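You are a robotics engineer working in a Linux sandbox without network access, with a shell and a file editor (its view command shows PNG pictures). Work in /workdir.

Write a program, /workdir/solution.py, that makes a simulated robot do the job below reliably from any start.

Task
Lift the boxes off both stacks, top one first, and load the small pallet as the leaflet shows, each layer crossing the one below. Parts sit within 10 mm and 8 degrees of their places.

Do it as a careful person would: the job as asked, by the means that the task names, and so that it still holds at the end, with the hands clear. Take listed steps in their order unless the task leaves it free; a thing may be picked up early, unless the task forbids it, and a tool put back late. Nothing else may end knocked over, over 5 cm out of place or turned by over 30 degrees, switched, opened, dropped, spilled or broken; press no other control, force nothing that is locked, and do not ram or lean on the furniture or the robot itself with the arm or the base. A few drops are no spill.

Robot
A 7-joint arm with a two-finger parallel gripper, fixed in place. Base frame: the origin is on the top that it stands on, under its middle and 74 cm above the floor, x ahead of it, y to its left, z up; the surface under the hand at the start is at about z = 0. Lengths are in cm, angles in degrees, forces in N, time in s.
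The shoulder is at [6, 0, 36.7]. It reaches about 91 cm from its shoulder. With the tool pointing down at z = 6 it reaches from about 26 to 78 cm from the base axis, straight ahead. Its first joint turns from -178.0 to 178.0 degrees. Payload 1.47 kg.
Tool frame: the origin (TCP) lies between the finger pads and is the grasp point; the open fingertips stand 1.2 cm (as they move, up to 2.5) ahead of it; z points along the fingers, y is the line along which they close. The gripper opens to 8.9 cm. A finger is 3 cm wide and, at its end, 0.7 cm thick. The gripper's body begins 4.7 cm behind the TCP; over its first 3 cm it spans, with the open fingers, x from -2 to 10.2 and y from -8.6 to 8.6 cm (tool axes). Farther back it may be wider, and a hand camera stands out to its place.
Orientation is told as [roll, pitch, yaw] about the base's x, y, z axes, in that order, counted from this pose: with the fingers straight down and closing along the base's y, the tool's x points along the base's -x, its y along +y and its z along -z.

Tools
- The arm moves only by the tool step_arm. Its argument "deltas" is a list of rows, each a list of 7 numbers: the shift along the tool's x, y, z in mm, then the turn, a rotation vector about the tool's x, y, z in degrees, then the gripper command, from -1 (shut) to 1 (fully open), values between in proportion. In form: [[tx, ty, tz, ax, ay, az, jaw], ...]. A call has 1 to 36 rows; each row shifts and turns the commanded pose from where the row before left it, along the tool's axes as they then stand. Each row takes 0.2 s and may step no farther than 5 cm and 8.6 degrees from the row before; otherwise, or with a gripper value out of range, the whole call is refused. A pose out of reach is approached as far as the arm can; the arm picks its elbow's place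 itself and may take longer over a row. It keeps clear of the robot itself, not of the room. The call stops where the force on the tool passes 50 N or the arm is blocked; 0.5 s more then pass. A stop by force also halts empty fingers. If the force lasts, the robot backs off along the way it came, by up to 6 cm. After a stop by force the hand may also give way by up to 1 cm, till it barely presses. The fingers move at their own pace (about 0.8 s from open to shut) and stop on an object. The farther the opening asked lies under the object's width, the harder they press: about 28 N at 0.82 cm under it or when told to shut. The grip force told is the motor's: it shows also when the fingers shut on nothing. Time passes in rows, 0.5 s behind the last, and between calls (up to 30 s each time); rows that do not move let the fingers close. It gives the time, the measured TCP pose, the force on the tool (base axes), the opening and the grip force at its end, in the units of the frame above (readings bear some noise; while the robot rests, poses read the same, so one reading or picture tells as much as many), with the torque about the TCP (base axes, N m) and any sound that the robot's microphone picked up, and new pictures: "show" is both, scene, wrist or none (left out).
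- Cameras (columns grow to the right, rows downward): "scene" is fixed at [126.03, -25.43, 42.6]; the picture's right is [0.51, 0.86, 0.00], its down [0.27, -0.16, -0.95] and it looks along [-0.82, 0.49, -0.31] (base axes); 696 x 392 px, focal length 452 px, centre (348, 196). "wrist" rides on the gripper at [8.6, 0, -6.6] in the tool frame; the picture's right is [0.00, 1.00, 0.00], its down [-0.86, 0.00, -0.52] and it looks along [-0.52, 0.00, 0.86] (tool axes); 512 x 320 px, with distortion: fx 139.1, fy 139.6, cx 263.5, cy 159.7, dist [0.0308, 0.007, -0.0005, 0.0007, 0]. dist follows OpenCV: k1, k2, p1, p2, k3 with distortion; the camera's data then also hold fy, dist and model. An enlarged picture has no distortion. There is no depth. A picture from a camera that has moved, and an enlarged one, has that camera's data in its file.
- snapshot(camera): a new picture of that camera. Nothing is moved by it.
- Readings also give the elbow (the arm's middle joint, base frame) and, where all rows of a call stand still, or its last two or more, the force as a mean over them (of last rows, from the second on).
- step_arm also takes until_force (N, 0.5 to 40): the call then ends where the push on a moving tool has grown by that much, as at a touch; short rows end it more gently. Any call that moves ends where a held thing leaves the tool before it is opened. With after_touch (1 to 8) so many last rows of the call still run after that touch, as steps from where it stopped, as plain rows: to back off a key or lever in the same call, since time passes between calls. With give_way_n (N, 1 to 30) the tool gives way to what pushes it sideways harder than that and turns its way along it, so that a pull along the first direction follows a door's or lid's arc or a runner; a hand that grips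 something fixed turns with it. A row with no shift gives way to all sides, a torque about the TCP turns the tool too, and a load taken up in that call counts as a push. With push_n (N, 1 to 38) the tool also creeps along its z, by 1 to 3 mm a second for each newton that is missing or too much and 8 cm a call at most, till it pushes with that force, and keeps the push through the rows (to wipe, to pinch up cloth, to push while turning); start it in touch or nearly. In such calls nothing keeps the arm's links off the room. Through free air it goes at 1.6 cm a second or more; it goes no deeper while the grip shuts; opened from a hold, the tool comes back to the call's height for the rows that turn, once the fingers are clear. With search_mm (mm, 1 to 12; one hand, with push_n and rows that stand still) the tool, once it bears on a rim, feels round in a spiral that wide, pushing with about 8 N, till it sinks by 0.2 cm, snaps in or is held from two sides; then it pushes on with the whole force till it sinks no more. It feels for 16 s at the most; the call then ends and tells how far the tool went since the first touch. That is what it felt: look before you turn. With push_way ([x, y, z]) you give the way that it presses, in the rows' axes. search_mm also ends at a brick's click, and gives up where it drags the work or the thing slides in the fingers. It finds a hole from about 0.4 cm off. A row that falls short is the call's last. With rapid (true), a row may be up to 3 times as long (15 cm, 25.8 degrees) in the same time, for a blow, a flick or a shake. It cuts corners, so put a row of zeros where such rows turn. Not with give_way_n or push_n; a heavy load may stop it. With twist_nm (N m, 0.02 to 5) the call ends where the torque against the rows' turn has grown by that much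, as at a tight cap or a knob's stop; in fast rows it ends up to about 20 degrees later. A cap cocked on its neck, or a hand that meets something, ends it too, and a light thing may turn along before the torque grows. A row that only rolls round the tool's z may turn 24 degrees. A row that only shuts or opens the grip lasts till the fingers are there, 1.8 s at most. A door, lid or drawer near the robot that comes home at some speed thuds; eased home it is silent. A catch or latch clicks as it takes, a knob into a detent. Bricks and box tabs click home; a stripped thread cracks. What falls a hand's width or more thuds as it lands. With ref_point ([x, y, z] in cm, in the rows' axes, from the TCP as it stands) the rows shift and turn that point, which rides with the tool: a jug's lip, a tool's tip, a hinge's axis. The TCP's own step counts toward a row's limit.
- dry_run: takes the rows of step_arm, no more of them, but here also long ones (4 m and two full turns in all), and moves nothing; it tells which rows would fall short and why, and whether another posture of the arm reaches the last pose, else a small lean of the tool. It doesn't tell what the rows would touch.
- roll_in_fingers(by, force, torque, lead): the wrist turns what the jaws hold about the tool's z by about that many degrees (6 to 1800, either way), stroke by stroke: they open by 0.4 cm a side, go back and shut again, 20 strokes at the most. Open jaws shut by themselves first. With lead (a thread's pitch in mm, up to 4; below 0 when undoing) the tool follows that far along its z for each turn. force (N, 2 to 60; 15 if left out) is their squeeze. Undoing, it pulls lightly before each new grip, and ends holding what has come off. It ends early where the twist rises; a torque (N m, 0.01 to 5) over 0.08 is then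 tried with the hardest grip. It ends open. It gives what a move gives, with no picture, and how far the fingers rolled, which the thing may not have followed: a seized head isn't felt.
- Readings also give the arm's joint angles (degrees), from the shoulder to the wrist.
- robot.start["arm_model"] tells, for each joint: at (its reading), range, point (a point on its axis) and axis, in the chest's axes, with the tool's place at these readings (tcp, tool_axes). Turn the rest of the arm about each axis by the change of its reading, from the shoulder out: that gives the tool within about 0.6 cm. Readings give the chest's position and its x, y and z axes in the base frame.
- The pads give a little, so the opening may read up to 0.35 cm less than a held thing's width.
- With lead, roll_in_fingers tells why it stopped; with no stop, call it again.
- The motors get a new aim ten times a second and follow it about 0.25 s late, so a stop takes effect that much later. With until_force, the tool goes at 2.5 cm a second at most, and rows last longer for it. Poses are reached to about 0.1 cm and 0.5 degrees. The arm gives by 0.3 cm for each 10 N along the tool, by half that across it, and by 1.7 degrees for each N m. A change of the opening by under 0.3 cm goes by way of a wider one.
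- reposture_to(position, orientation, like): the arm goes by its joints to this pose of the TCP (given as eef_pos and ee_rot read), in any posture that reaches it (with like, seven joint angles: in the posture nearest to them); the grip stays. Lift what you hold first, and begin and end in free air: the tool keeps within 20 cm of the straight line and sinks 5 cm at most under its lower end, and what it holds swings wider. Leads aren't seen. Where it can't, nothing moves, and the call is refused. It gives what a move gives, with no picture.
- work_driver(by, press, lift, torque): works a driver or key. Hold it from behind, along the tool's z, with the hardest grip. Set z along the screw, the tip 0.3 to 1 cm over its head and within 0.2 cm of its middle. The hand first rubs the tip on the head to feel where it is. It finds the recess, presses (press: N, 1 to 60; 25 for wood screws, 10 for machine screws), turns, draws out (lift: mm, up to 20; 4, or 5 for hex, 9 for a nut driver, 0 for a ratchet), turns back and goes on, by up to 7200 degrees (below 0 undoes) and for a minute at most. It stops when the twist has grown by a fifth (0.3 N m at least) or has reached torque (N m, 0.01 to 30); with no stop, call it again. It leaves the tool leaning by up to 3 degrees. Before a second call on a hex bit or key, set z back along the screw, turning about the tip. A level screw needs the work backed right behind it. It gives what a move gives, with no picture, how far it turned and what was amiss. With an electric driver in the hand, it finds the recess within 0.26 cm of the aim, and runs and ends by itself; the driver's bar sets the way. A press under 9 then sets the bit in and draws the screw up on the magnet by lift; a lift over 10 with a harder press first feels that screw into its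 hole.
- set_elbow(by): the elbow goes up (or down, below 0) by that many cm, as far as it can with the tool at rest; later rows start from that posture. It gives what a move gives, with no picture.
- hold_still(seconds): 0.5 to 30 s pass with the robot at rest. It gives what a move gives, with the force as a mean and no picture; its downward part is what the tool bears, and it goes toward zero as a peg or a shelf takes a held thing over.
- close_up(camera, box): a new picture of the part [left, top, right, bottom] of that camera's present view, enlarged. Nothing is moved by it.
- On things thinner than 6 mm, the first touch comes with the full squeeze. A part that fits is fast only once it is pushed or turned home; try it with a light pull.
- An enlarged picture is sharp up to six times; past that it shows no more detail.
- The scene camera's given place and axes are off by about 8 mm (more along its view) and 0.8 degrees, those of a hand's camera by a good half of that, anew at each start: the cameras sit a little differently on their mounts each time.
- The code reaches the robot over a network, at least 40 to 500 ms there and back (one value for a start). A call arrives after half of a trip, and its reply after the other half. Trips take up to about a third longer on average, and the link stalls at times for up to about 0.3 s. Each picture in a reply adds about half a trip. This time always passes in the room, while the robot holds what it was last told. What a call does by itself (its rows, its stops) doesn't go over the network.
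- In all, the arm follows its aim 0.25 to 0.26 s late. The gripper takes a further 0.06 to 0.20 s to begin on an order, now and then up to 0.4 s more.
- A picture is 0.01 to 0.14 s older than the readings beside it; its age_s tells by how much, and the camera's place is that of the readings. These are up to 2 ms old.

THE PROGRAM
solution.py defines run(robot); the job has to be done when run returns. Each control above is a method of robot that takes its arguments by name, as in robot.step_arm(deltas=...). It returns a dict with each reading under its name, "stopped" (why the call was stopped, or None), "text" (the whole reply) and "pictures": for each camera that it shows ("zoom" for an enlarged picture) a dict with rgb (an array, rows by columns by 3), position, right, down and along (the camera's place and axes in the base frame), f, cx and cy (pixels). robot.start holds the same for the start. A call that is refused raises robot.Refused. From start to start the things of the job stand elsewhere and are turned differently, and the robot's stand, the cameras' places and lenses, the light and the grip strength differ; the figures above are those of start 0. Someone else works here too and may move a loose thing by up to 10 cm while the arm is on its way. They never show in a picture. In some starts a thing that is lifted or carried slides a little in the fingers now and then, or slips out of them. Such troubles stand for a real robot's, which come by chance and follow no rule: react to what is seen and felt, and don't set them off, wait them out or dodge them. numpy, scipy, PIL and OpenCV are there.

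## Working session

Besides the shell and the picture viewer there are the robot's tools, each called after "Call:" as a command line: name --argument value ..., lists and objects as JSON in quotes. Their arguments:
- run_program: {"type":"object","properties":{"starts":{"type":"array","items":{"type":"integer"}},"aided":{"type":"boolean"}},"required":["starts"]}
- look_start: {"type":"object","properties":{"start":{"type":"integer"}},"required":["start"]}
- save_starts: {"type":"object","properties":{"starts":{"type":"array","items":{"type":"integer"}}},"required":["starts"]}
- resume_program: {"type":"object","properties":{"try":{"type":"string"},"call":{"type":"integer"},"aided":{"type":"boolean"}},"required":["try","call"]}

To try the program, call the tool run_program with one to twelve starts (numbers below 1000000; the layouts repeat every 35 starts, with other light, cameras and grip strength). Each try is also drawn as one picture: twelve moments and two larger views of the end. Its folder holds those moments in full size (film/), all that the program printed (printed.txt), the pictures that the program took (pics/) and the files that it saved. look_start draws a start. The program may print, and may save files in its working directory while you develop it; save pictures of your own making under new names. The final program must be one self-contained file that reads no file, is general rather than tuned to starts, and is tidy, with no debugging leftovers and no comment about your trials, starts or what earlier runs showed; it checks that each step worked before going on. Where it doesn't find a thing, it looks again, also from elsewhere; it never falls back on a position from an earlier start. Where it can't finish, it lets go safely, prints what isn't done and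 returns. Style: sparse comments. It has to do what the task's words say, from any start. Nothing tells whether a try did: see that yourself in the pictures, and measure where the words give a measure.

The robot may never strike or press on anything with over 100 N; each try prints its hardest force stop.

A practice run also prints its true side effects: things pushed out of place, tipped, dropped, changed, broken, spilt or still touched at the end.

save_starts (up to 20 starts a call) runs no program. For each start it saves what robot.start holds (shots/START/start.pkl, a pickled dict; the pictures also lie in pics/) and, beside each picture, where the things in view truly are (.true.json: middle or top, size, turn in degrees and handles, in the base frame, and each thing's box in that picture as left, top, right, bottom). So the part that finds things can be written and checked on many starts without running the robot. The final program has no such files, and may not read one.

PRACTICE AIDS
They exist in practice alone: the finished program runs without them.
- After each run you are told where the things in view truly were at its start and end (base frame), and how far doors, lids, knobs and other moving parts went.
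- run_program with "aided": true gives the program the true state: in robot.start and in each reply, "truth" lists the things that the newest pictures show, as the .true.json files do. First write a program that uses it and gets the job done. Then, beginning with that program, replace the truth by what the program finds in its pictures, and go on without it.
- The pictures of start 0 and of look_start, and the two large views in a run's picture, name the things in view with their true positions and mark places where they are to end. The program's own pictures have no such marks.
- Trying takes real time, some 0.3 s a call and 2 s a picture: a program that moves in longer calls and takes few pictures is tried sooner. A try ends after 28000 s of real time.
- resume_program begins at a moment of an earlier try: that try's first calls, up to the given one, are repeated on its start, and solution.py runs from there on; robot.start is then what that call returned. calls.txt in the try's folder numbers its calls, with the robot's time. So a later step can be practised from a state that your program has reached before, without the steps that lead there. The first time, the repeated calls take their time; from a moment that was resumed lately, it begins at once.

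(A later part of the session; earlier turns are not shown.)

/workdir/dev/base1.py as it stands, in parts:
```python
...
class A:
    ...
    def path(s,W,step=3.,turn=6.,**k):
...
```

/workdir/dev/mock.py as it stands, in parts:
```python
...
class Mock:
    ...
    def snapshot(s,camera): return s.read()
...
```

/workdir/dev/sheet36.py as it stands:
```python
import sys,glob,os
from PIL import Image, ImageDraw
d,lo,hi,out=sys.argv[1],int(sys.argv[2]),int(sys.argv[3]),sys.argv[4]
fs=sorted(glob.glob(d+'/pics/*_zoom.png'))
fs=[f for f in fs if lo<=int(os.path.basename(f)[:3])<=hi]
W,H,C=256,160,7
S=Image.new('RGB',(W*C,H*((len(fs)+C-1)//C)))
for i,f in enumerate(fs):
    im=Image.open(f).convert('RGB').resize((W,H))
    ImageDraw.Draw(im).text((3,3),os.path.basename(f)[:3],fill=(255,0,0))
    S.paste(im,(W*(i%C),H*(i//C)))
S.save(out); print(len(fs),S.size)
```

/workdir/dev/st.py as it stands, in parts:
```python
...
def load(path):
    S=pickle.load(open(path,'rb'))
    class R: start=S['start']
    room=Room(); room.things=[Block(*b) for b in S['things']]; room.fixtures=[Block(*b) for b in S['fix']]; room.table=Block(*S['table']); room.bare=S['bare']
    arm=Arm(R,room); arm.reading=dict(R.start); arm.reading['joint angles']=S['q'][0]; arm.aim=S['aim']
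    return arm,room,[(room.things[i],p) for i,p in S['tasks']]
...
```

View /workdir/tmp/s383a.png

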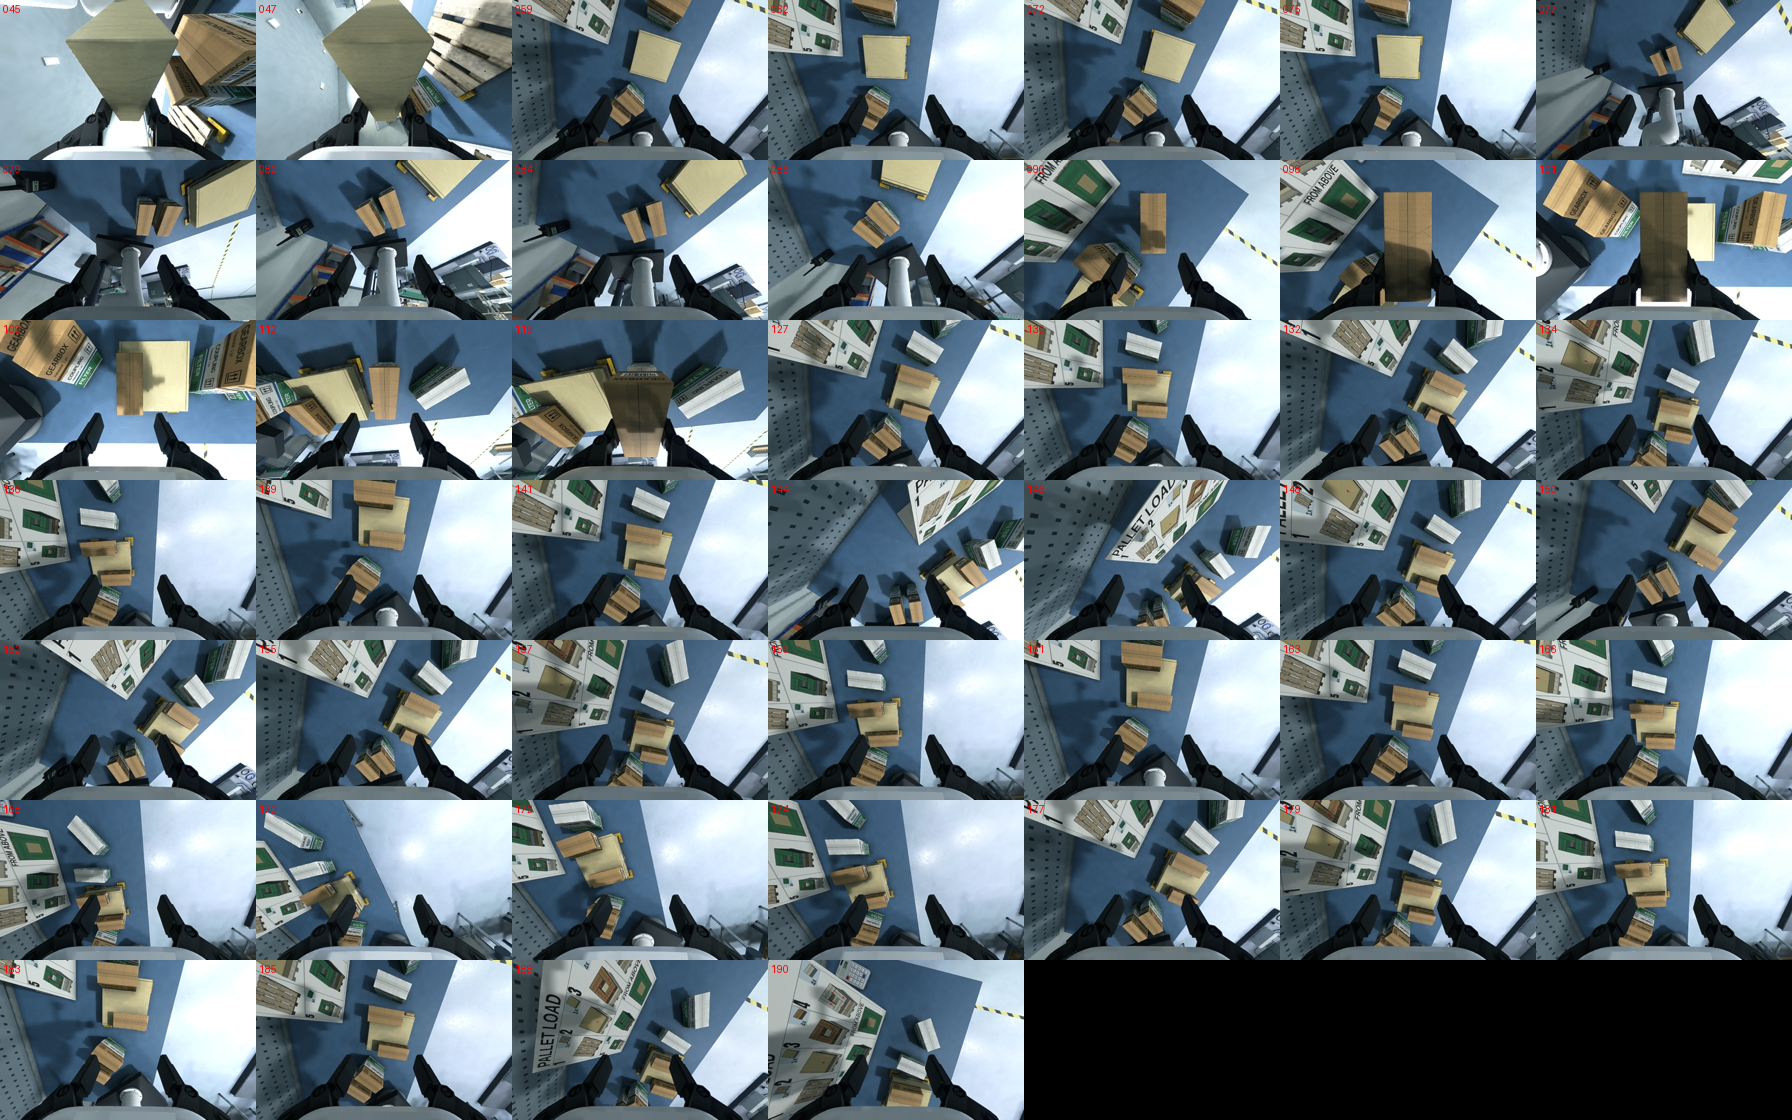

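View /workdir/tmp/s383b.png

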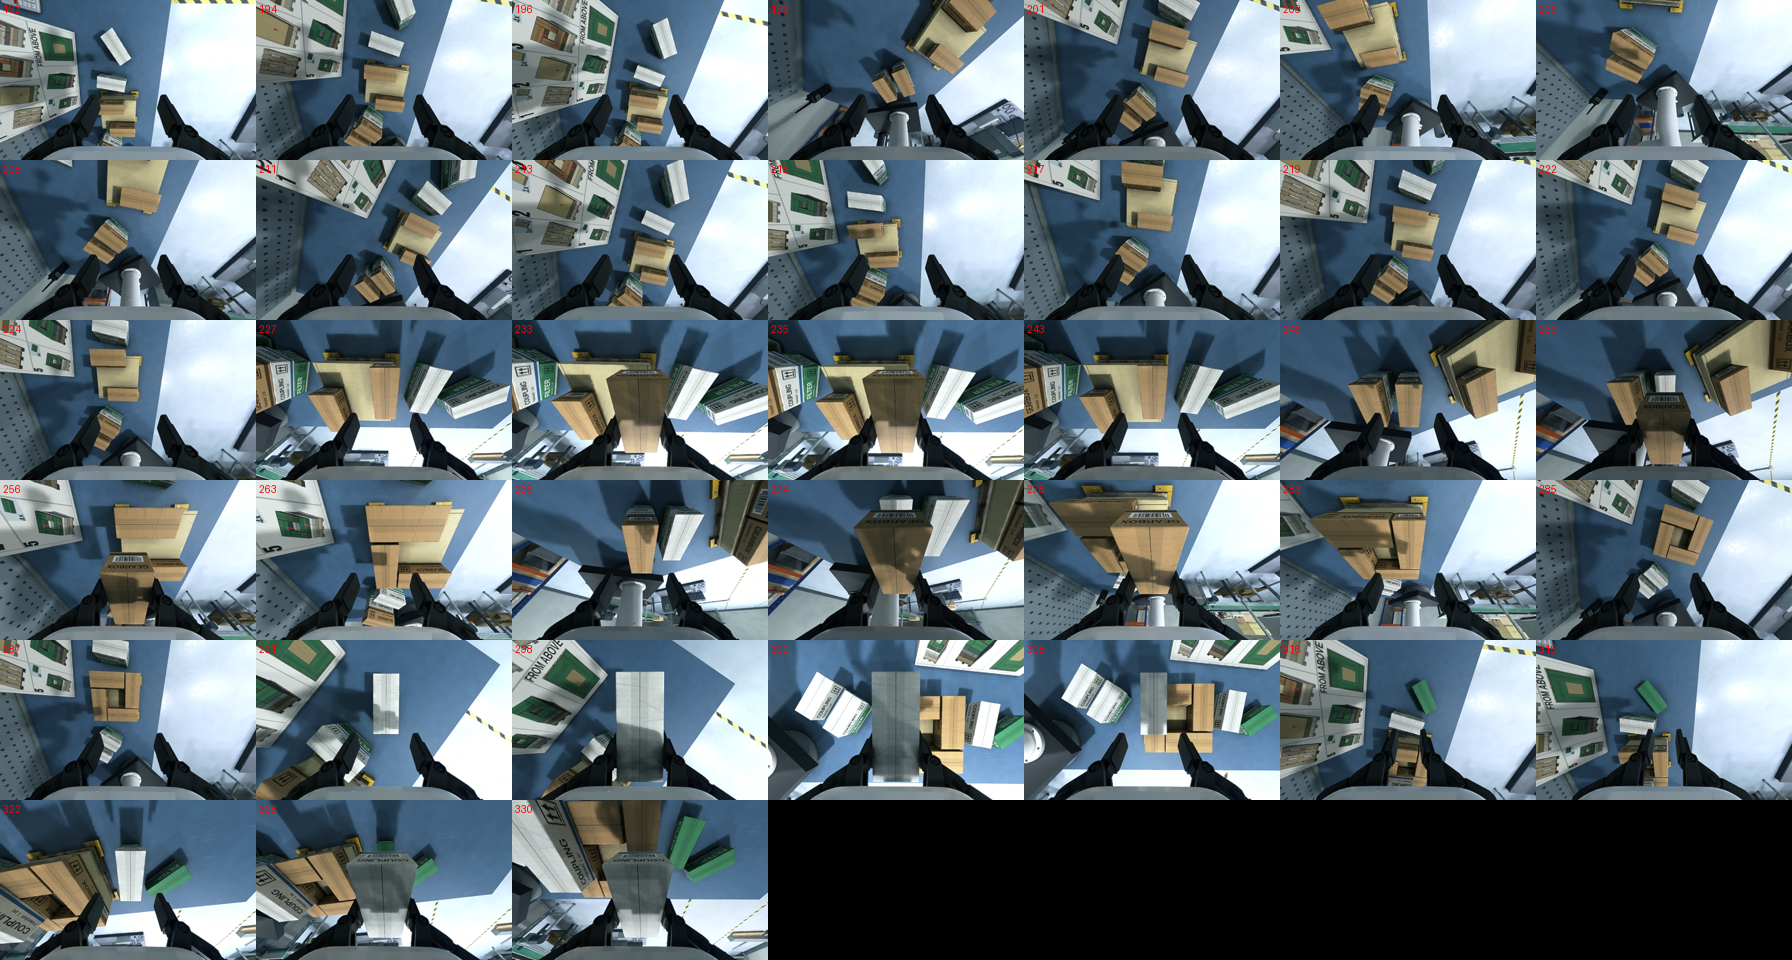

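```bash
cd /workdir && sed -n 78,125p runs/036_start383/calls.txt | tr '\n' ';'; echo; python3 - <<'E'
import json
for n in ('112','119','127','227','233','235','243'):
    j=json.load(open(f'runs/036_start383/pics/{n}_zoom.json')); print(n,j['position'],j['along'])
E
sed -n 900,1090p solution.py
python3 dev/sheet36.py runs/036_start374 40 420 tmp/s374.png;python3 dev/sheet36.py runs/036_start379 40 420 tmp/s379.png;python3 dev/sheet36.py runs/036_start382 40 420 tmp/s382.png
```

```text
78 169.5 s close_up;79 173.4 s step_arm;80 173.8 s close_up;81 175.2 s step_arm;82 180.1 s step_arm;83 181.6 s step_arm;84 183.9 s step_arm;85 185.3 s step_arm;86 187.4 s step_arm;87 187.8 s close_up;88 190.9 s reposture_to;89 192.0 s step_arm;90 192.4 s close_up;91 194.1 s step_arm;92 197.4 s step_arm;93 199.6 s step_arm;94 201.5 s step_arm;95 202.8 s step_arm;96 203.1 s close_up;97 205.7 s step_arm;98 206.7 s step_arm;99 208.6 s step_arm;100 211.9 s step_arm;101 213.2 s step_arm;102 215.8 s reposture_to;103 216.2 s close_up;104 218.6 s reposture_to;105 219.0 s close_up;106 221.9 s reposture_to;107 222.3 s close_up;108 225.0 s reposture_to;109 225.3 s close_up;110 227.9 s reposture_to;111 228.3 s close_up;112 231.2 s reposture_to;113 231.6 s close_up;114 233.5 s reposture_to;115 233.9 s close_up;116 258.4 s reposture_to;117 258.8 s close_up;118 261.6 s reposture_to;119 261.9 s close_up;120 263.8 s reposture_to;121 264.2 s close_up;122 267.0 s reposture_to;123 267.4 s close_up;124 270.0 s reposture_to;125 270.4 s close_up;
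112 [67.18, -34.88, 28.51] [-0.4196, -0.3017, -0.8562]
119 [67.06, -34.91, 24.53] [-0.4185, -0.3026, -0.8563]
127 [55.26, -25.96, 41.98] [-0.2455, 0.1304, -0.9606]
227 [58.4, -25.59, 26.98] [-0.3582, -0.3742, -0.8553]
233 [58.44, -25.65, 24.48] [-0.359, -0.3735, -0.8554]
235 [58.13, -25.4, 25.11] [-0.3574, -0.3515, -0.8652]
243 [58.0, -25.48, 27.05] [-0.3544, -0.3546, -0.8652]
            likely = blue < 2 * blue.min() + 10
            if not likely.all():
                break
        tops = [top for pair in itertools.compress(pairs, likely) for top in pair]
        return [box for top in tops for box in [top, *self.column_under(top)]]

    @staticmethod
    def column_under(top):
        return [Block(kind, shift(z=-4.8 * level) @ top.pose) for level, kind in enumerate(LAYERS) if level]

    def find_columns(self, point):
        tops = self.find(Block('brown', shift(z=12)), 2, point)
        for top in tops:
            self.room.things += self.column_under(top)
        return tops

    def uncover(self, point):
        """Enters the columns that the wide box has stood on."""
        self.room.things = [thing for thing in self.room.things
                            if thing.kind not in LAYERS or np.linalg.norm((thing.centre - point)[:2]) > 8]
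        self.views = []
        self.find_columns(point)

    def find(self, shape, count, point):
        """Picks things like the shape out from afar, checks each from close by and enters it in the room."""
        found, more = [], self.sweep(point)
        while True:
            hits = scan(shape, self.views[-8:], self.room.blocks(), self.vacant) if self.views else []
            for score, block in hits[:count + 1]:
                if score > 0.5 and self.vacant(block.centre) and (self.check(block) or self.check(block, 90)):
                    self.room.things.append(block)
                    found.append(block)
                    if len(found) == count:
                        return found
            self.views.append(next(more, None))
            if self.views[-1] is None:
                raise Trouble(f'a {shape.kind} box was not found')

    def look_down(self, point, distance, twist=0, offsets=((0, 6), (0, -6))):
        """Views from above the point and a little aside of it."""
        distance, frame = max(distance, self.room.skyline() + 10 - point[2]), turn('z', bearing(point))[:3, :2]
        views = [view for offset in offsets for view in self.look_at(point + frame @ offset, distance, twist)]
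        self.note_table(views)
        return views

    def look_round(self, point):
        return self.look_down(point, 22, offsets=((0, 14), (13, 4), (2, -14), (-13, -3), (0, 0)))

    def check(self, box, twist=0, least=SURE):
        views = self.look_down(box.centre, 20 + box.half[1], twist)
        self.views += views
        return bool(views) and self.confirm(box, views, least)

    def confirm(self, box, views, least=SURE):
        """Tells whether the box shows about where it is thought to be, and if so puts its pose right."""
        seen, others = Block(box.kind, box.pose), self.room.blocks(box)
        fits = [(locate(seen, views, others), seen)]
        for along in (-6, -3, 3, 6) if fits[0][0] < 0.85 else ():
            slid = Block(box.kind, seen.pose @ shift(along))
            fits.append((locate(slid, views, others) - 0.05, slid))
        score, seen = best_of(fits)
        if score > least:
            box.pose = seen.pose
        return score > least

    def recover(self, box):
        """Finds a box again that may have been moved or have fallen. Among its own kind it shows less well."""
        self.views, self.just_found, doubtful = [], box, []
        if tilt_of(box.pose) < 1 and self.check(box, least=0.85):
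            if way_up(box, self.views, self.room.blocks(box)) > 0.01:
                return
        for offset in (0, 0), (0, 22), (0, -22), (20, 0), (-20, 0):
            point = box.centre + turn('z', bearing(box.centre))[:3, :2] @ offset
            views = self.look_round(point)
            score, seen = hunt(box, views, self.room, point, 26) if views else (0, box)
            doubtful.append((score, seen, views))
            if score > 0.55:
                if np.linalg.norm((seen.centre - point)[:2]) > 6:
                    views = self.look_round(seen.centre) or views
                score, seen = hunt(box, views, self.room, seen.centre, 4)
                if score > 0.7:
                    return self.enter(box, seen, views)
                doubtful.append((score, seen, views))
        score, seen, views = best_of(doubtful)
        if score < self.SURE:
            self.just_found = None
            raise Trouble(f'a {box.kind} box was not found')
        self.enter(box, seen, views)

    def enter(self, box, seen, views):
        """Takes over the pose in which a lost box was seen; what it stood on may have gone along."""
        below, before = self.room.beneath(box), box.pose
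        floors = np.array([0] + [thing.top for thing in self.room.things if thing is not box]) + box.half[2]
        level = floors[np.abs(floors - seen.centre[2]).argmin()]
        box.pose = shift(*seen.centre[:2], level) @ turn('z', yaw_of(seen.pose))
        if steps_needed(box.pose, seen.pose, 0.8, 8) > 1 or not self.confirm(box, views):
            box.pose = seen.pose
        elif self.room.distance(apply(box.pose, box.skin((5, 3, 1)) * 0.5 - (0, 0, 3)), [box]).min() > 0.3:
            for thing in below:
                thing.pose = box.pose @ inv(before) @ thing.pose

    def face(self, kind, pose, size, anywhere=False):
        """The true pose of a face that should lie there, square to the fingers; None if it doesn't show.

        It may have slid down, and just after the grip it may lie anywhere along its length.
        """
        def guess(x=0.0, down=0.0):
            moved = shift(z=-down) @ pose @ shift(x)
            beyond = apply(inv(moved), views[0].pose[None, :3, 3])[0, 0]
            return Block(kind, moved, size, np.sign(beyond) * (abs(beyond) > size[0] / 2 + 1.5))

        views = [self.look()]
        same, near = guess(), guess()
        fits = [(support(same, views, []) + 0.08, same), (refine(near, views, [], HELD) + 0.04, near)]
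        for x, down, slant, doubt in [(0, 0.8, 6, 0), (0, 2.2, 6, 0), (0, 0, 30, 0.04),
                                      *((x, 0, 6, 0.07) for x in (-2, 2, -4.5, 4.5) if anywhere)]:
            if best_of(fits)[0] < 1 - doubt:
                off = guess(x, down)
                score = locate(off, views, [], (1.5 if x else 0.6, 1, slant), HELD)
                fits.append((score - doubt - 0.005 * min(tilt_of(inv(pose) @ off.pose), 10), off))
        score, seen = best_of(fits)
        return seen.pose @ shift(y=-(inv(pose) @ seen.pose)[1, 3]) if score > self.SURE else None


# ---------------------------------------------------------------- planning

class WideMove:
    """One way to take the wide box by an edge and to lay it down, far edge first.

    The box's frame is turned so that the hand comes along its x.
    """
    FACE = shift(-7) @ turn('z', 90) @ turn('x', -90)
    CREEP = 0.25   # the far edge slides on while the near one comes down

    def __init__(self, source, hold, place, tilt):
        self.source, self.hold, self.place, self.tilt = source, hold, place, tilt

    @property
    def depth(self):
        return 9.5 + apply(self.hold, np.array([[x, 0, tip_ahead(5)] for x in (-1.5, 1.5)]))[:, 0].max()

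    @property
    def take(self):
        return self.source @ self.hold

    @property
    def before(self):
        return self.take @ shift(z=-self.depth - 3)

    @property
    def land(self):
        return self.tipped(self.tilt) @ self.hold

    def tipped(self, angle):
        return self.place @ shift(9.5 - self.CREEP, 0, -2.5) @ turn('y', angle) @ shift(-9.5, 0, 2.5)

    def opened(self, pose, opening, before=5):
        """The pose that leaves the lower fingertip where it is while the hand opens."""
        upward = np.sign(self.hold[2, 1]) * (opening - before) / 2
        return pose @ shift(0, upward, tip_ahead(before) - tip_ahead(opening))

    def lowering(self, pose):
        """The near edge goes down its arc on the lower finger, which then draws out."""
        height = self.depth * np.sin(np.radians(self.tilt)) + 0.9
        angles = np.linspace(self.tilt, np.degrees(np.arcsin(height / 19)), 5)
        arc = np.vstack([apply(self.tipped(angle), np.array([[-9.5, 0, -2.5]])) for angle in angles])
        stops = [shift(*(point - arc[0])) @ pose for point in arc[1:]]
        return stops + [shift(*(-(self.depth + 1.5) * self.place[:3, 0])) @ stops[-1]]

    @property
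    def route(self):
        *_, low, out = self.lowering(self.opened(self.land, OPEN))
        return [raised(self.before, 28), self.before, self.take, raised(self.take, 25),
                shift(z=12) @ self.land, self.land, low, out, raised(out, 22)]


def best_first(arm, choices, but, spheres=None, sideways=False):
    """Of (merit, route, label), those that the arm can follow: their labels and first postures, the best first."""
    if not choices:
        return []
    which, trails = arm.options([route for _, route, _ in choices], sideways)
    ease, motion = arm.model.ease(trails, arm.room, spheres, but), np.abs(np.diff(trails, axis=1)).sum((1, 2))
    merit = np.array([choices[i][0] for i in which]) + np.minimum(ease, 4) - motion / 400
    return [(choices[which[i]][2], trails[i, 0]) for i in np.argsort(-merit) if ease[i] > 0.5]


def plan_wide(arm, room, box, place):
    hand, choices = hand_spheres(OPEN), []
    for side, skew, roll in itertools.product(range(0, 360, 90), (0, -20, 20, -38, 38), (-90, 90)):
        source = box.pose @ turn('z', side)
        depths = np.arange(2.6 - 1.5 * abs(np.sin(np.radians(skew))), 1.3, -0.1)
86 (1792, 2080)
75 (1792, 1760)
77 (1792, 1760)
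```

View /workdir/tmp/s374.png

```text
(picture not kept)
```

View /workdir/tmp/s379.png

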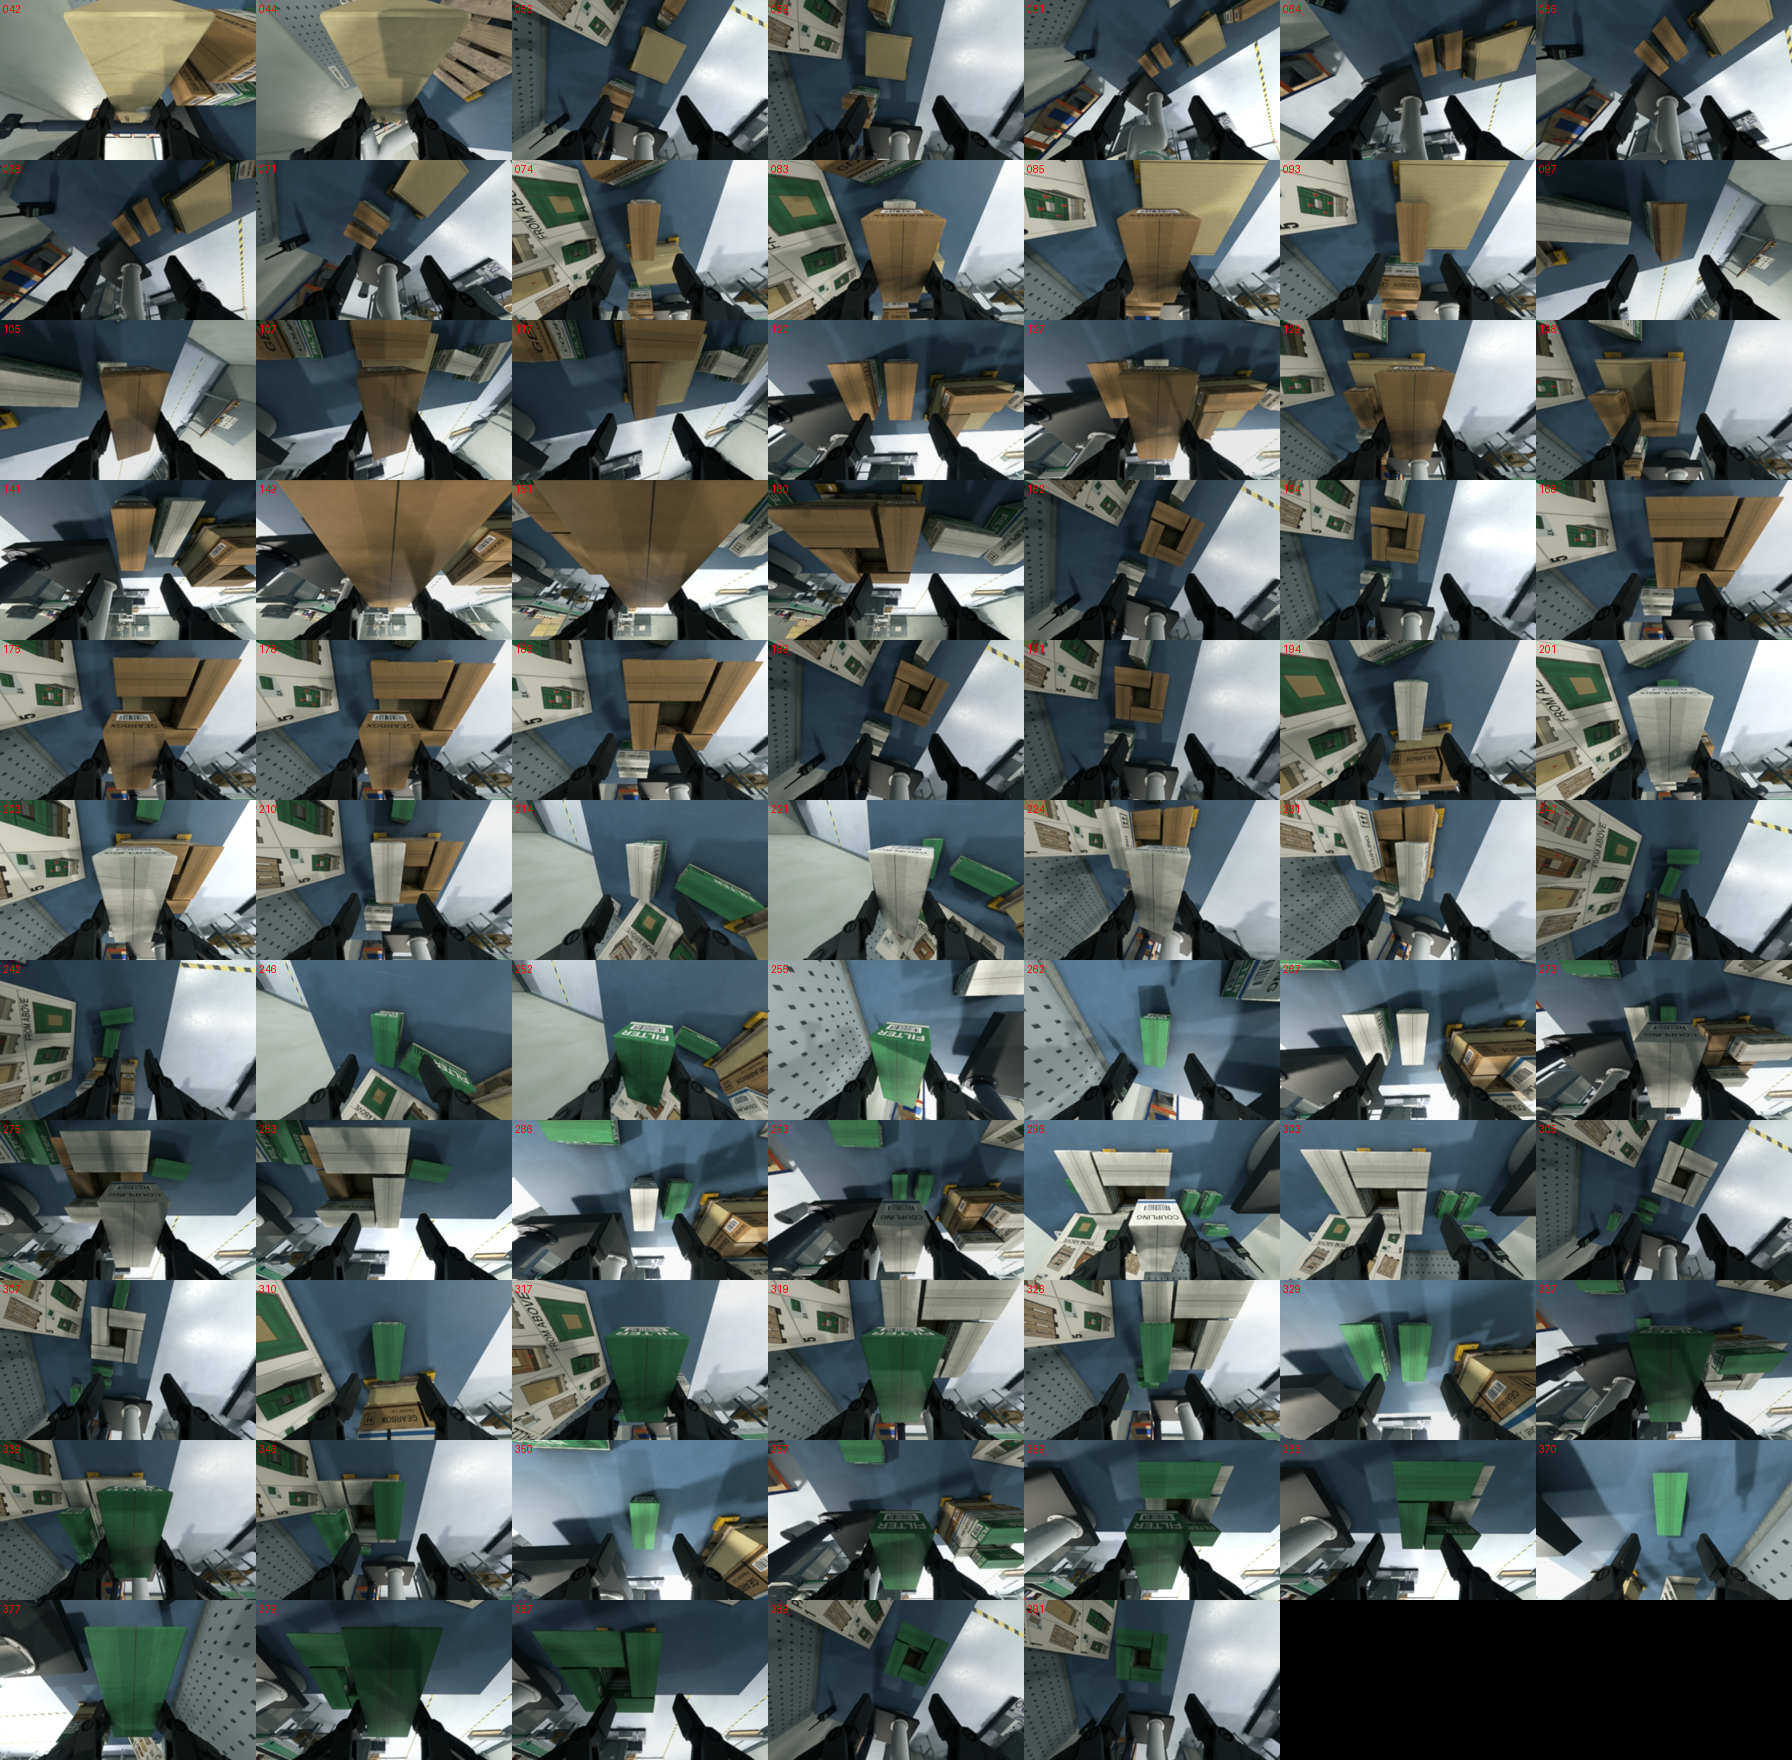

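View /workdir/tmp/s382.png

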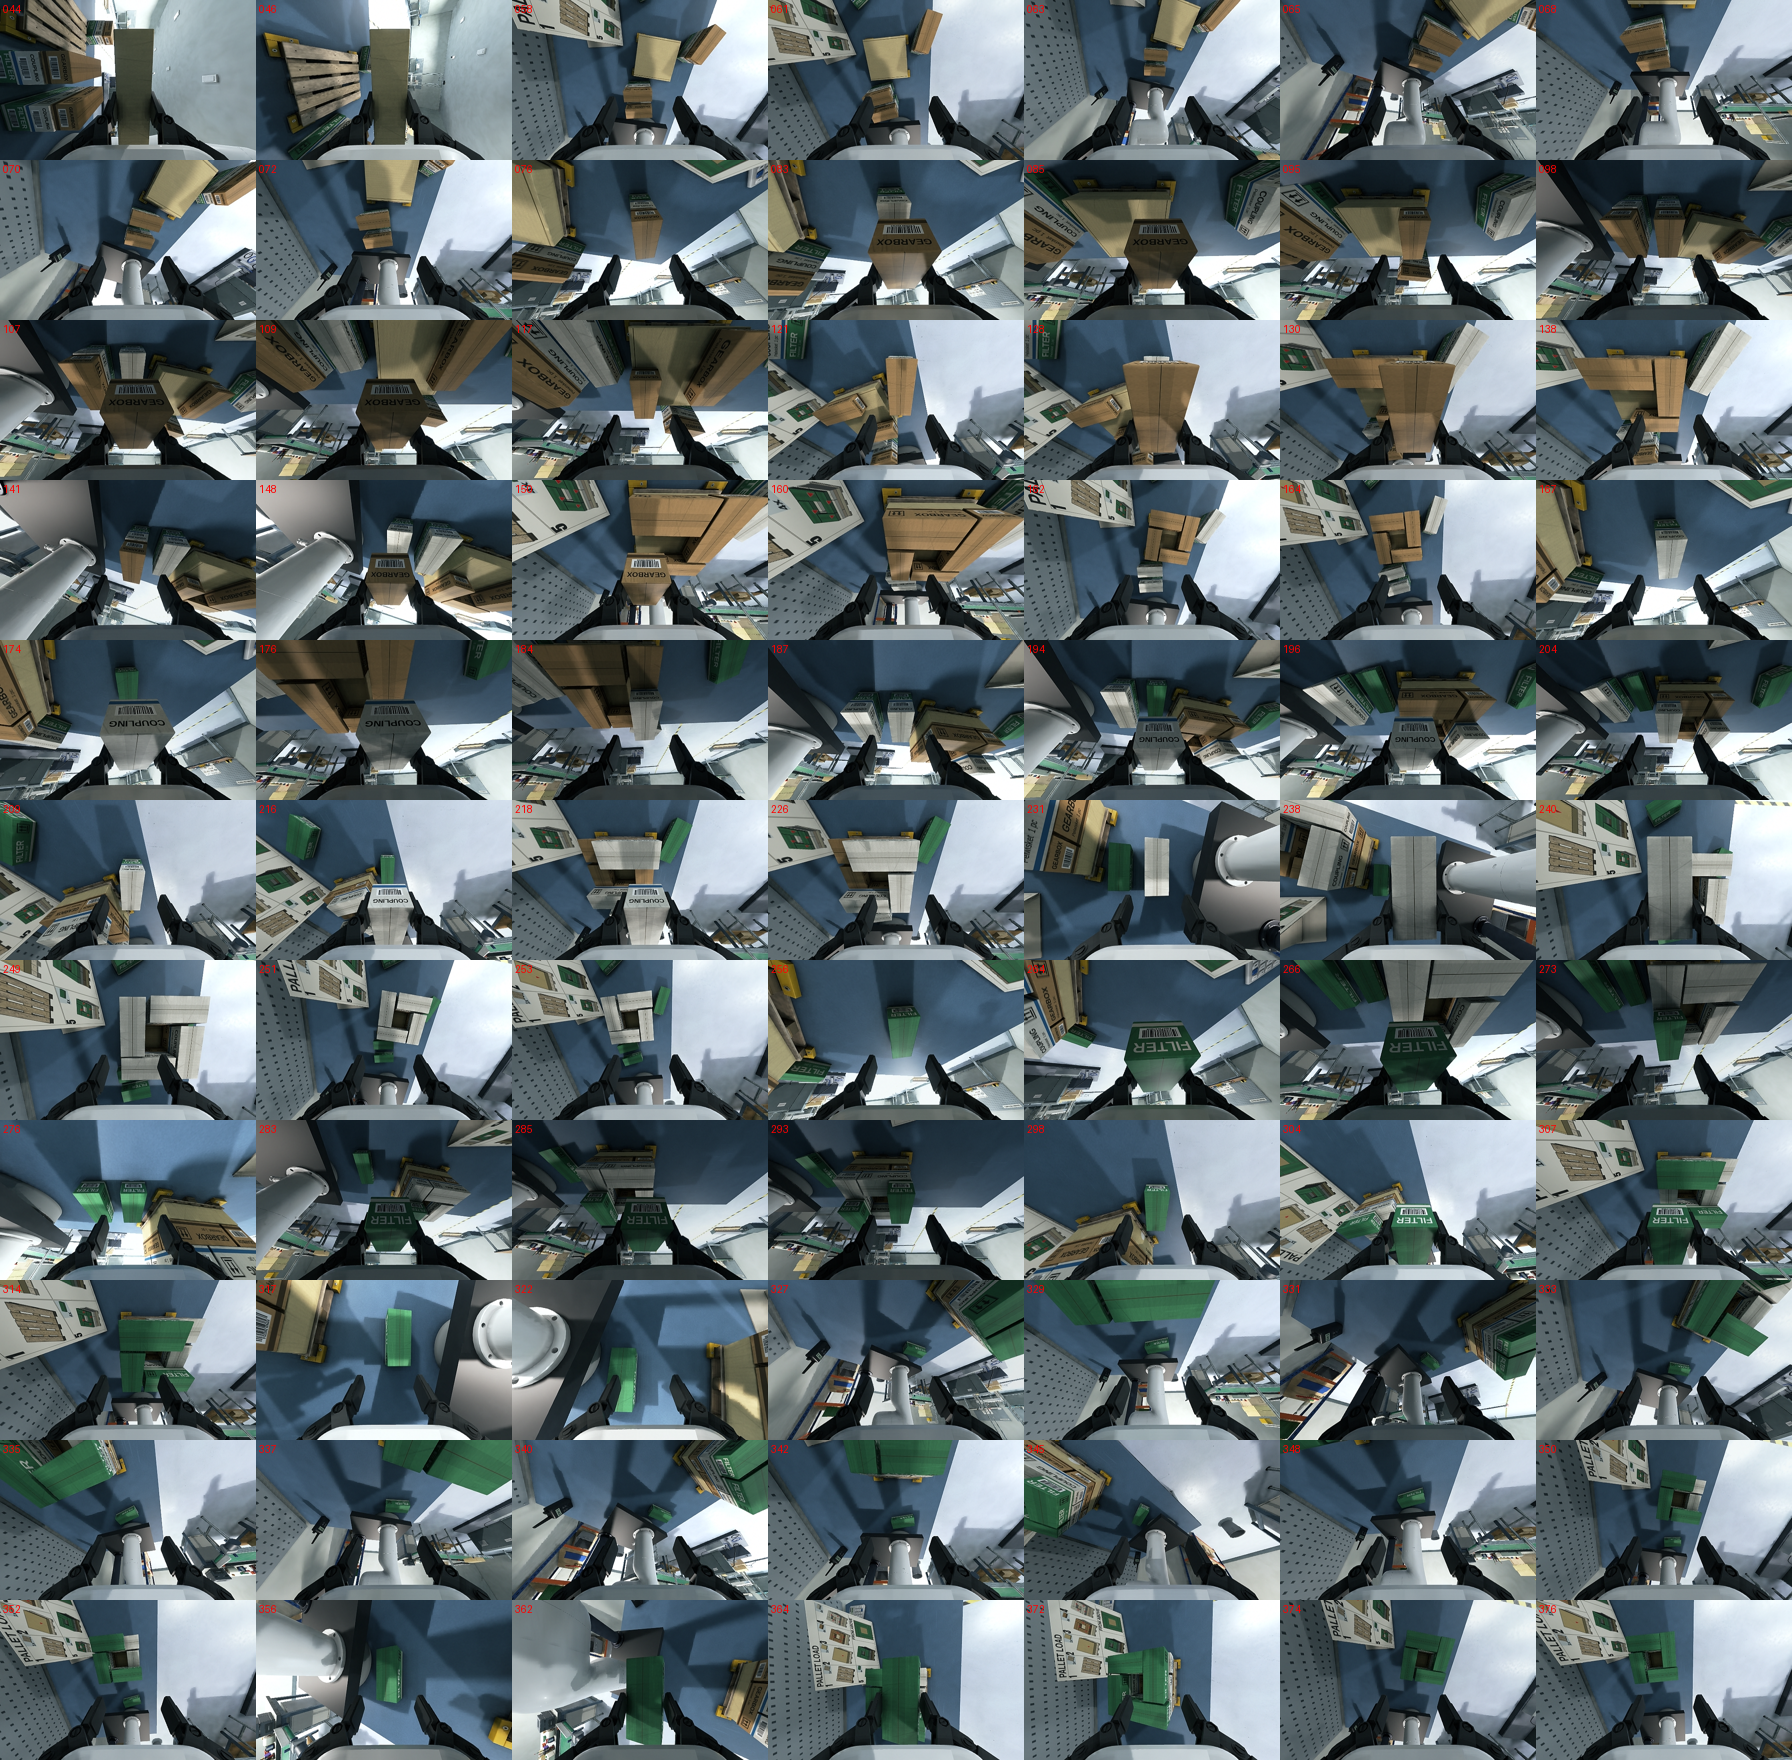

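```bash
cd /workdir && sed -n 300,322p runs/036_start374/calls.txt | tr '\n' ';'
```

```text
300 511.3 s close_up;301 514.2 s reposture_to;302 516.2 s reposture_to;303 518.0 s step_arm;304 518.0 s close_up;305 519.2 s step_arm;306 521.7 s step_arm;307 524.6 s step_arm;308 525.6 s step_arm;309 527.4 s step_arm;310 528.4 s reposture_to;311 528.4 s close_up;312 529.7 s reposture_to;313 529.7 s close_up;314 531.7 s reposture_to;315 531.7 s close_up;316 533.3 s reposture_to;317 533.4 s close_up;318 534.9 s reposture_to;319 534.9 s close_up;320 536.4 s reposture_to;321 536.5 s close_up;322 537.7 s reposture_to;
```

```bash
cd /workdir && python3 - <<'E'
import glob,os,json
from PIL import Image, ImageDraw
import numpy as np
rows=[]
for s in (354,380,381):
    fs=sorted(glob.glob(f'runs/036_start{s}/pics/*_zoom.png'))
    print(s,[ (os.path.basename(f)[:3], round(json.load(open(f[:-3]+'json'))['position'][2])) for f in fs[-24:]])
    pick=[fs[-20],fs[-19],fs[-1]]
    row=[Image.open(f).convert('RGB').resize((512,320)) for f in pick]
    for im,f in zip(row,pick): ImageDraw.Draw(im).text((3,3),f'{s} {os.path.basename(f)[:3]}',fill=(255,0,0))
    rows.append(row)
S=Image.new('RGB',(512*3,320*3))
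for j,r in enumerate(rows):
    for i,im in enumerate(r): S.paste(im,(512*i,320*j))
S.save('tmp/whites.png')
E
```

```text
354 [('233', 24), ('240', 33), ('242', 33), ('249', 31), ('252', 48), ('254', 48), ('257', 19), ('265', 33), ('267', 33), ('274', 36), ('277', 19), ('285', 37), ('287', 37), ('295', 36), ('298', 19), ('305', 37), ('307', 38), ('315', 36), ('318', 19), ('326', 37), ('328', 38), ('335', 36), ('337', 53), ('339', 53)]
380 [('228', 24), ('236', 33), ('238', 32), ('247', 31), ('249', 48), ('251', 48), ('254', 19), ('261', 33), ('263', 33), ('270', 36), ('274', 19), ('280', 37), ('282', 37), ('290', 36), ('293', 19), ('299', 37), ('302', 37), ('310', 36), ('313', 19), ('320', 37), ('322', 37), ('330', 36), ('332', 53), ('335', 53)]
381 [('242', 21), ('249', 30), ('251', 30), ('258', 28), ('261', 48), ('263', 48), ('266', 19), ('272', 33), ('275', 33), ('282', 36), ('285', 19), ('292', 37), ('294', 37), ('301', 36), ('305', 16), ('311', 35), ('313', 35), ('321', 33), ('324', 16), ('331', 35), ('334', 35), ('342', 33), ('344', 53), ('346', 53)]
```

View /workdir/tmp/whites.png

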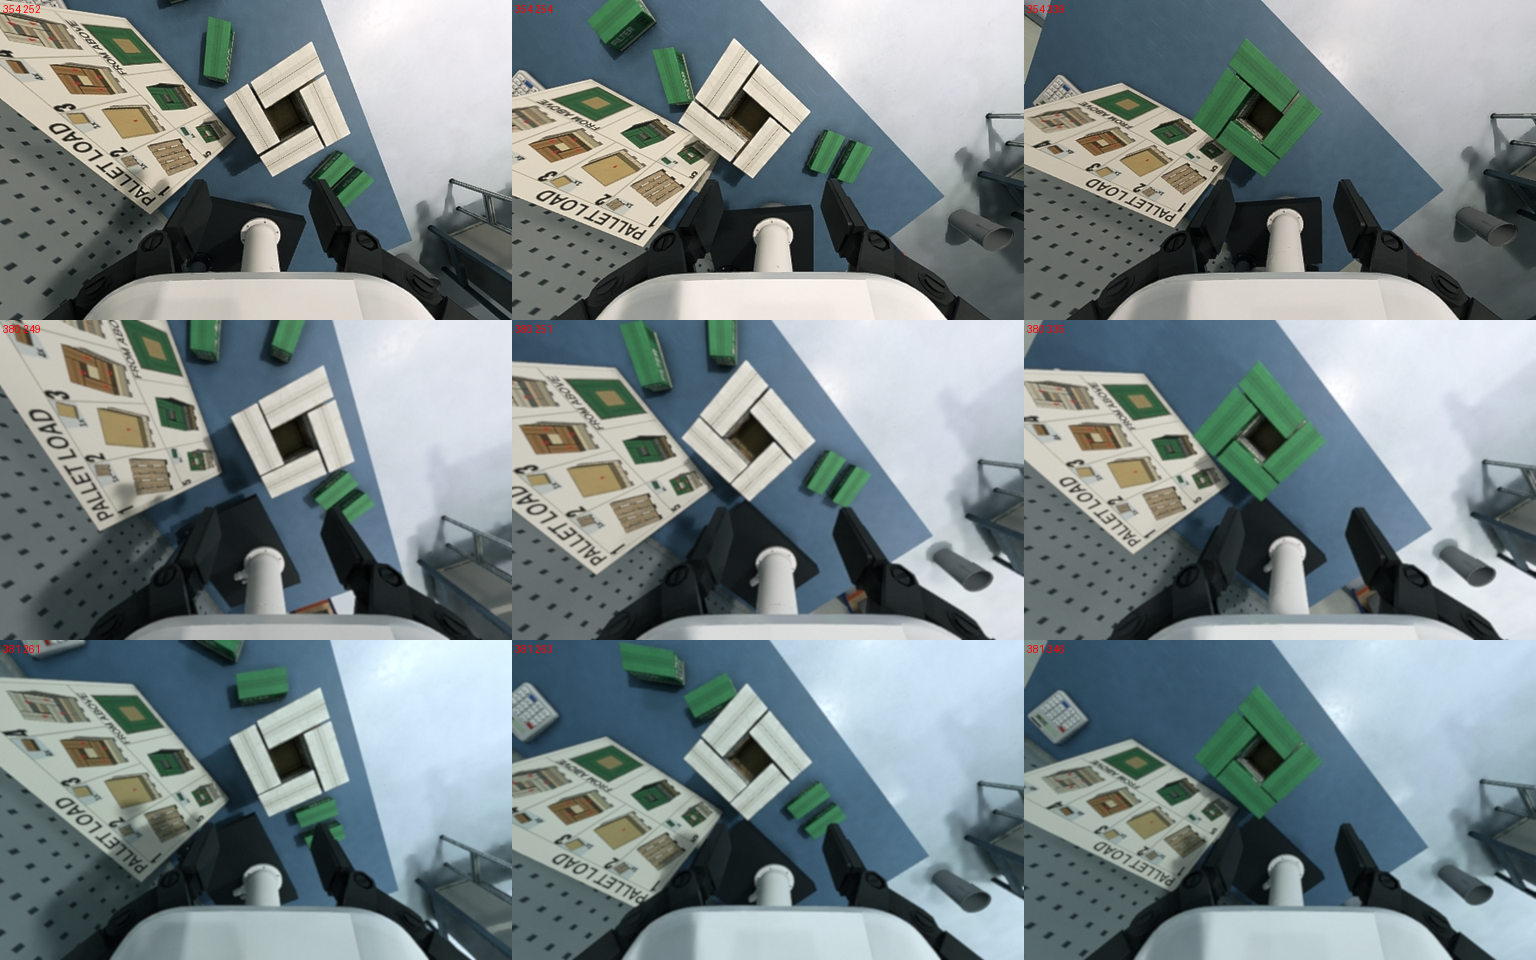

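```bash
cd /workdir && cp solution.py tmp/solution_final_keep.py && cat > solution.py <<'E'
def run(robot):
    print(robot.start.get('stopped'))
    print(robot.start.get('text'))
    robot.snapshot(camera='wrist')
    robot.snapshot(camera='scene')
E
```

```text
(no output)
```

Call:
resume_program --try "036_start383" --call 97

```text
start 383: the program ran to its end; ended at 207 s after 2 calls; force stops 0; side effects: none; picture: runs/037_start383/film.png
truly, at the start (base frame, cm): wide flat box middle [31.7, -3.8, 16.9], turned -77.0 degrees; brown gearbox box middle [32.7, -8.4, 12.0], turned 11.0 degrees; brown gearbox box middle [60.2, -39.6, 12.0], turned -144.0 degrees; brown gearbox box middle [69.0, -52.9, 12.0], turned -10.0 degrees; white coupling box middle [32.9, -8.4, 7.2], turned 13.0 degrees; white coupling box middle [60.0, -39.9, 7.2], turned -145.0 degrees; white coupling box middle [68.9, -52.9, 7.2], turned -11.0 degrees; green filter box middle [32.5, -8.6, 2.4], turned 11.0 degrees; green filter box middle [60.0, -39.8, 2.4], turned -144.0 degrees; green filter box middle [68.7, -52.8, 2.4], turned -9.0 degrees
truly, at the end (base frame, cm): wide flat box middle [45.1, -28.3, 5.6], turned -45.0 degrees; brown gearbox box middle [30.7, 0.8, 12.0], turned 13.0 degrees; brown gearbox box middle [32.7, -8.4, 12.0], turned 11.0 degrees; brown gearbox box middle [52.4, -31.6, 10.5], turned -134.0 degrees; brown gearbox box middle [38.5, -25.8, 10.5], turned 45.0 degrees; white coupling box middle [32.9, -8.4, 7.2], turned 13.0 degrees; white coupling box middle [60.0, -39.9, 7.2], turned -145.0 degrees; white coupling box middle [68.9, -52.9, 7.2], turned -11.0 degrees; green filter box middle [30.7, 0.9, 2.4], turned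 12.0 degrees; green filter box middle [32.5, -8.6, 2.4], turned 11.0 degrees; green filter box middle [60.0, -39.8, 2.4], turned -144.0 degrees; green filter box middle [68.7, -52.8, 2.4], turned -9.0 degrees; small pallet middle [45.4, -28.2, 1.6], turned -45.0 degrees; pallet load leaflet middle [83.9, -20.5, 13.3], turned -51.0 degrees
None
clock: 205.7
eef_pos: [52.17, -30.96, 17.88]
ee_rot: [0.1, 0.0, -135.2]
contact_force: [0.6, -0.2, -0.4]
wrist_torque: [0.02, -0.03, 0.0]
opening: 4.56
grip_force: 0.2
joint angles: [-35.9, 26.6, 2.3, 106.9, -1.5, 46.4, -77.6]
elbow: [20.83, -10.33, 60.3]
joints allow a turn about the tool's z of: [290.0, -130.0]
chest position: [0.03, -0.01, 36.69]
chest axes: [[1.0, 0.0, 0.0], [0.0, 1.0, 0.0], [0.0, 0.0, 1.0]]
```

Call:
resume_program --try "036_start374" --call 306

```text
start 374: the program ran to its end; ended at 530 s after 2 calls; force stops 0; side effects: rs green0 is still touched; picture: runs/038_start374/film.png
truly, at the start (base frame, cm): wide flat box middle [4.5, -39.6, 16.9], turned -15.0 degrees; brown gearbox box middle [0.0, -38.2, 12.0], turned 74.0 degrees; brown gearbox box middle [9.0, -40.8, 12.0], turned 73.0 degrees; brown gearbox box middle [45.6, -24.5, 12.0], turned -85.0 degrees; brown gearbox box middle [62.4, -34.3, 12.0], turned -70.0 degrees; white coupling box middle [0.0, -38.0, 7.2], turned 74.0 degrees; white coupling box middle [9.1, -40.7, 7.2], turned 74.0 degrees; white coupling box middle [45.7, -24.7, 7.2], turned -86.0 degrees; white coupling box middle [62.3, -34.2, 7.2], turned -70.0 degrees; green filter box middle [-0.1, -38.2, 2.4], turned 73.0 degrees; green filter box middle [9.1, -41.0, 2.4], turned 73.0 degrees; green filter box middle [45.6, -24.7, 2.4],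 turned -85.0 degrees; green filter box middle [62.3, -33.9, 2.4], turned -69.0 degrees
truly, at the end (base frame, cm): wide flat box middle [27.0, -28.0, 5.6], turned 90.0 degrees; brown gearbox box middle [24.0, -21.3, 10.4], turned 180.0 degrees; brown gearbox box middle [20.3, -31.3, 10.4], turned 90.0 degrees; brown gearbox box middle [29.9, -34.9, 10.4], turned 0.0 degrees; white coupling box middle [23.9, -34.8, 15.2], turned 180.0 degrees; white coupling box middle [33.7, -31.2, 15.2], turned -90.0 degrees; white coupling box middle [20.3, -24.9, 15.2], turned -90.0 degrees; green filter box middle [5.8, -42.8, 2.4], turned 72.0 degrees; green filter box middle [20.2, -31.1, 20.0], turned 90.0 degrees; green filter box middle [33.9, -24.9, 20.0], turned -90.0 degrees; green filter box middle [23.9, -21.3, 20.0], turned 0.0 degrees; small pallet middle [27.0, -28.2, 1.6], turned 0.0 degrees
stopped in row 6: the force on the tool changed by as much as was asked; the commanded pose now lies on the row's line, as far along as the tool got
clock: 529.6
eef_pos: [0.57, -36.5, 6.28]
ee_rot: [-0.2, -0.1, 73.4]
contact_force: [-0.8, -0.3, 2.0]
wrist_torque: [-0.01, 0.0, -0.02]
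opening: 8.03
grip_force: 0.0
joint angles: [-94.4, 18.8, -3.1, 148.8, 5.5, 12.5, 4.0]
elbow: [4.37, -14.44, 62.93]
joints allow a turn about the tool's z of: [220.0, -230.0]
chest position: [0.01, 0.0, 36.7]
chest axes: [[1.0, 0.0, 0.0], [0.0, 1.0, 0.0], [0.0, 0.0, 1.0]]
stopped in row 6: the force on the tool changed by as much as was asked; the commanded pose now lies on the row's line, as far along as the tool got
```

```bash
cd /workdir && cp tmp/solution_final_keep.py solution.py && md5sum solution.py && ls runs | tail -n 4
```

```text
88792d386e89c6240551973b46668116  solution.py
036_start383
036_start384
037_start383
038_start374
```

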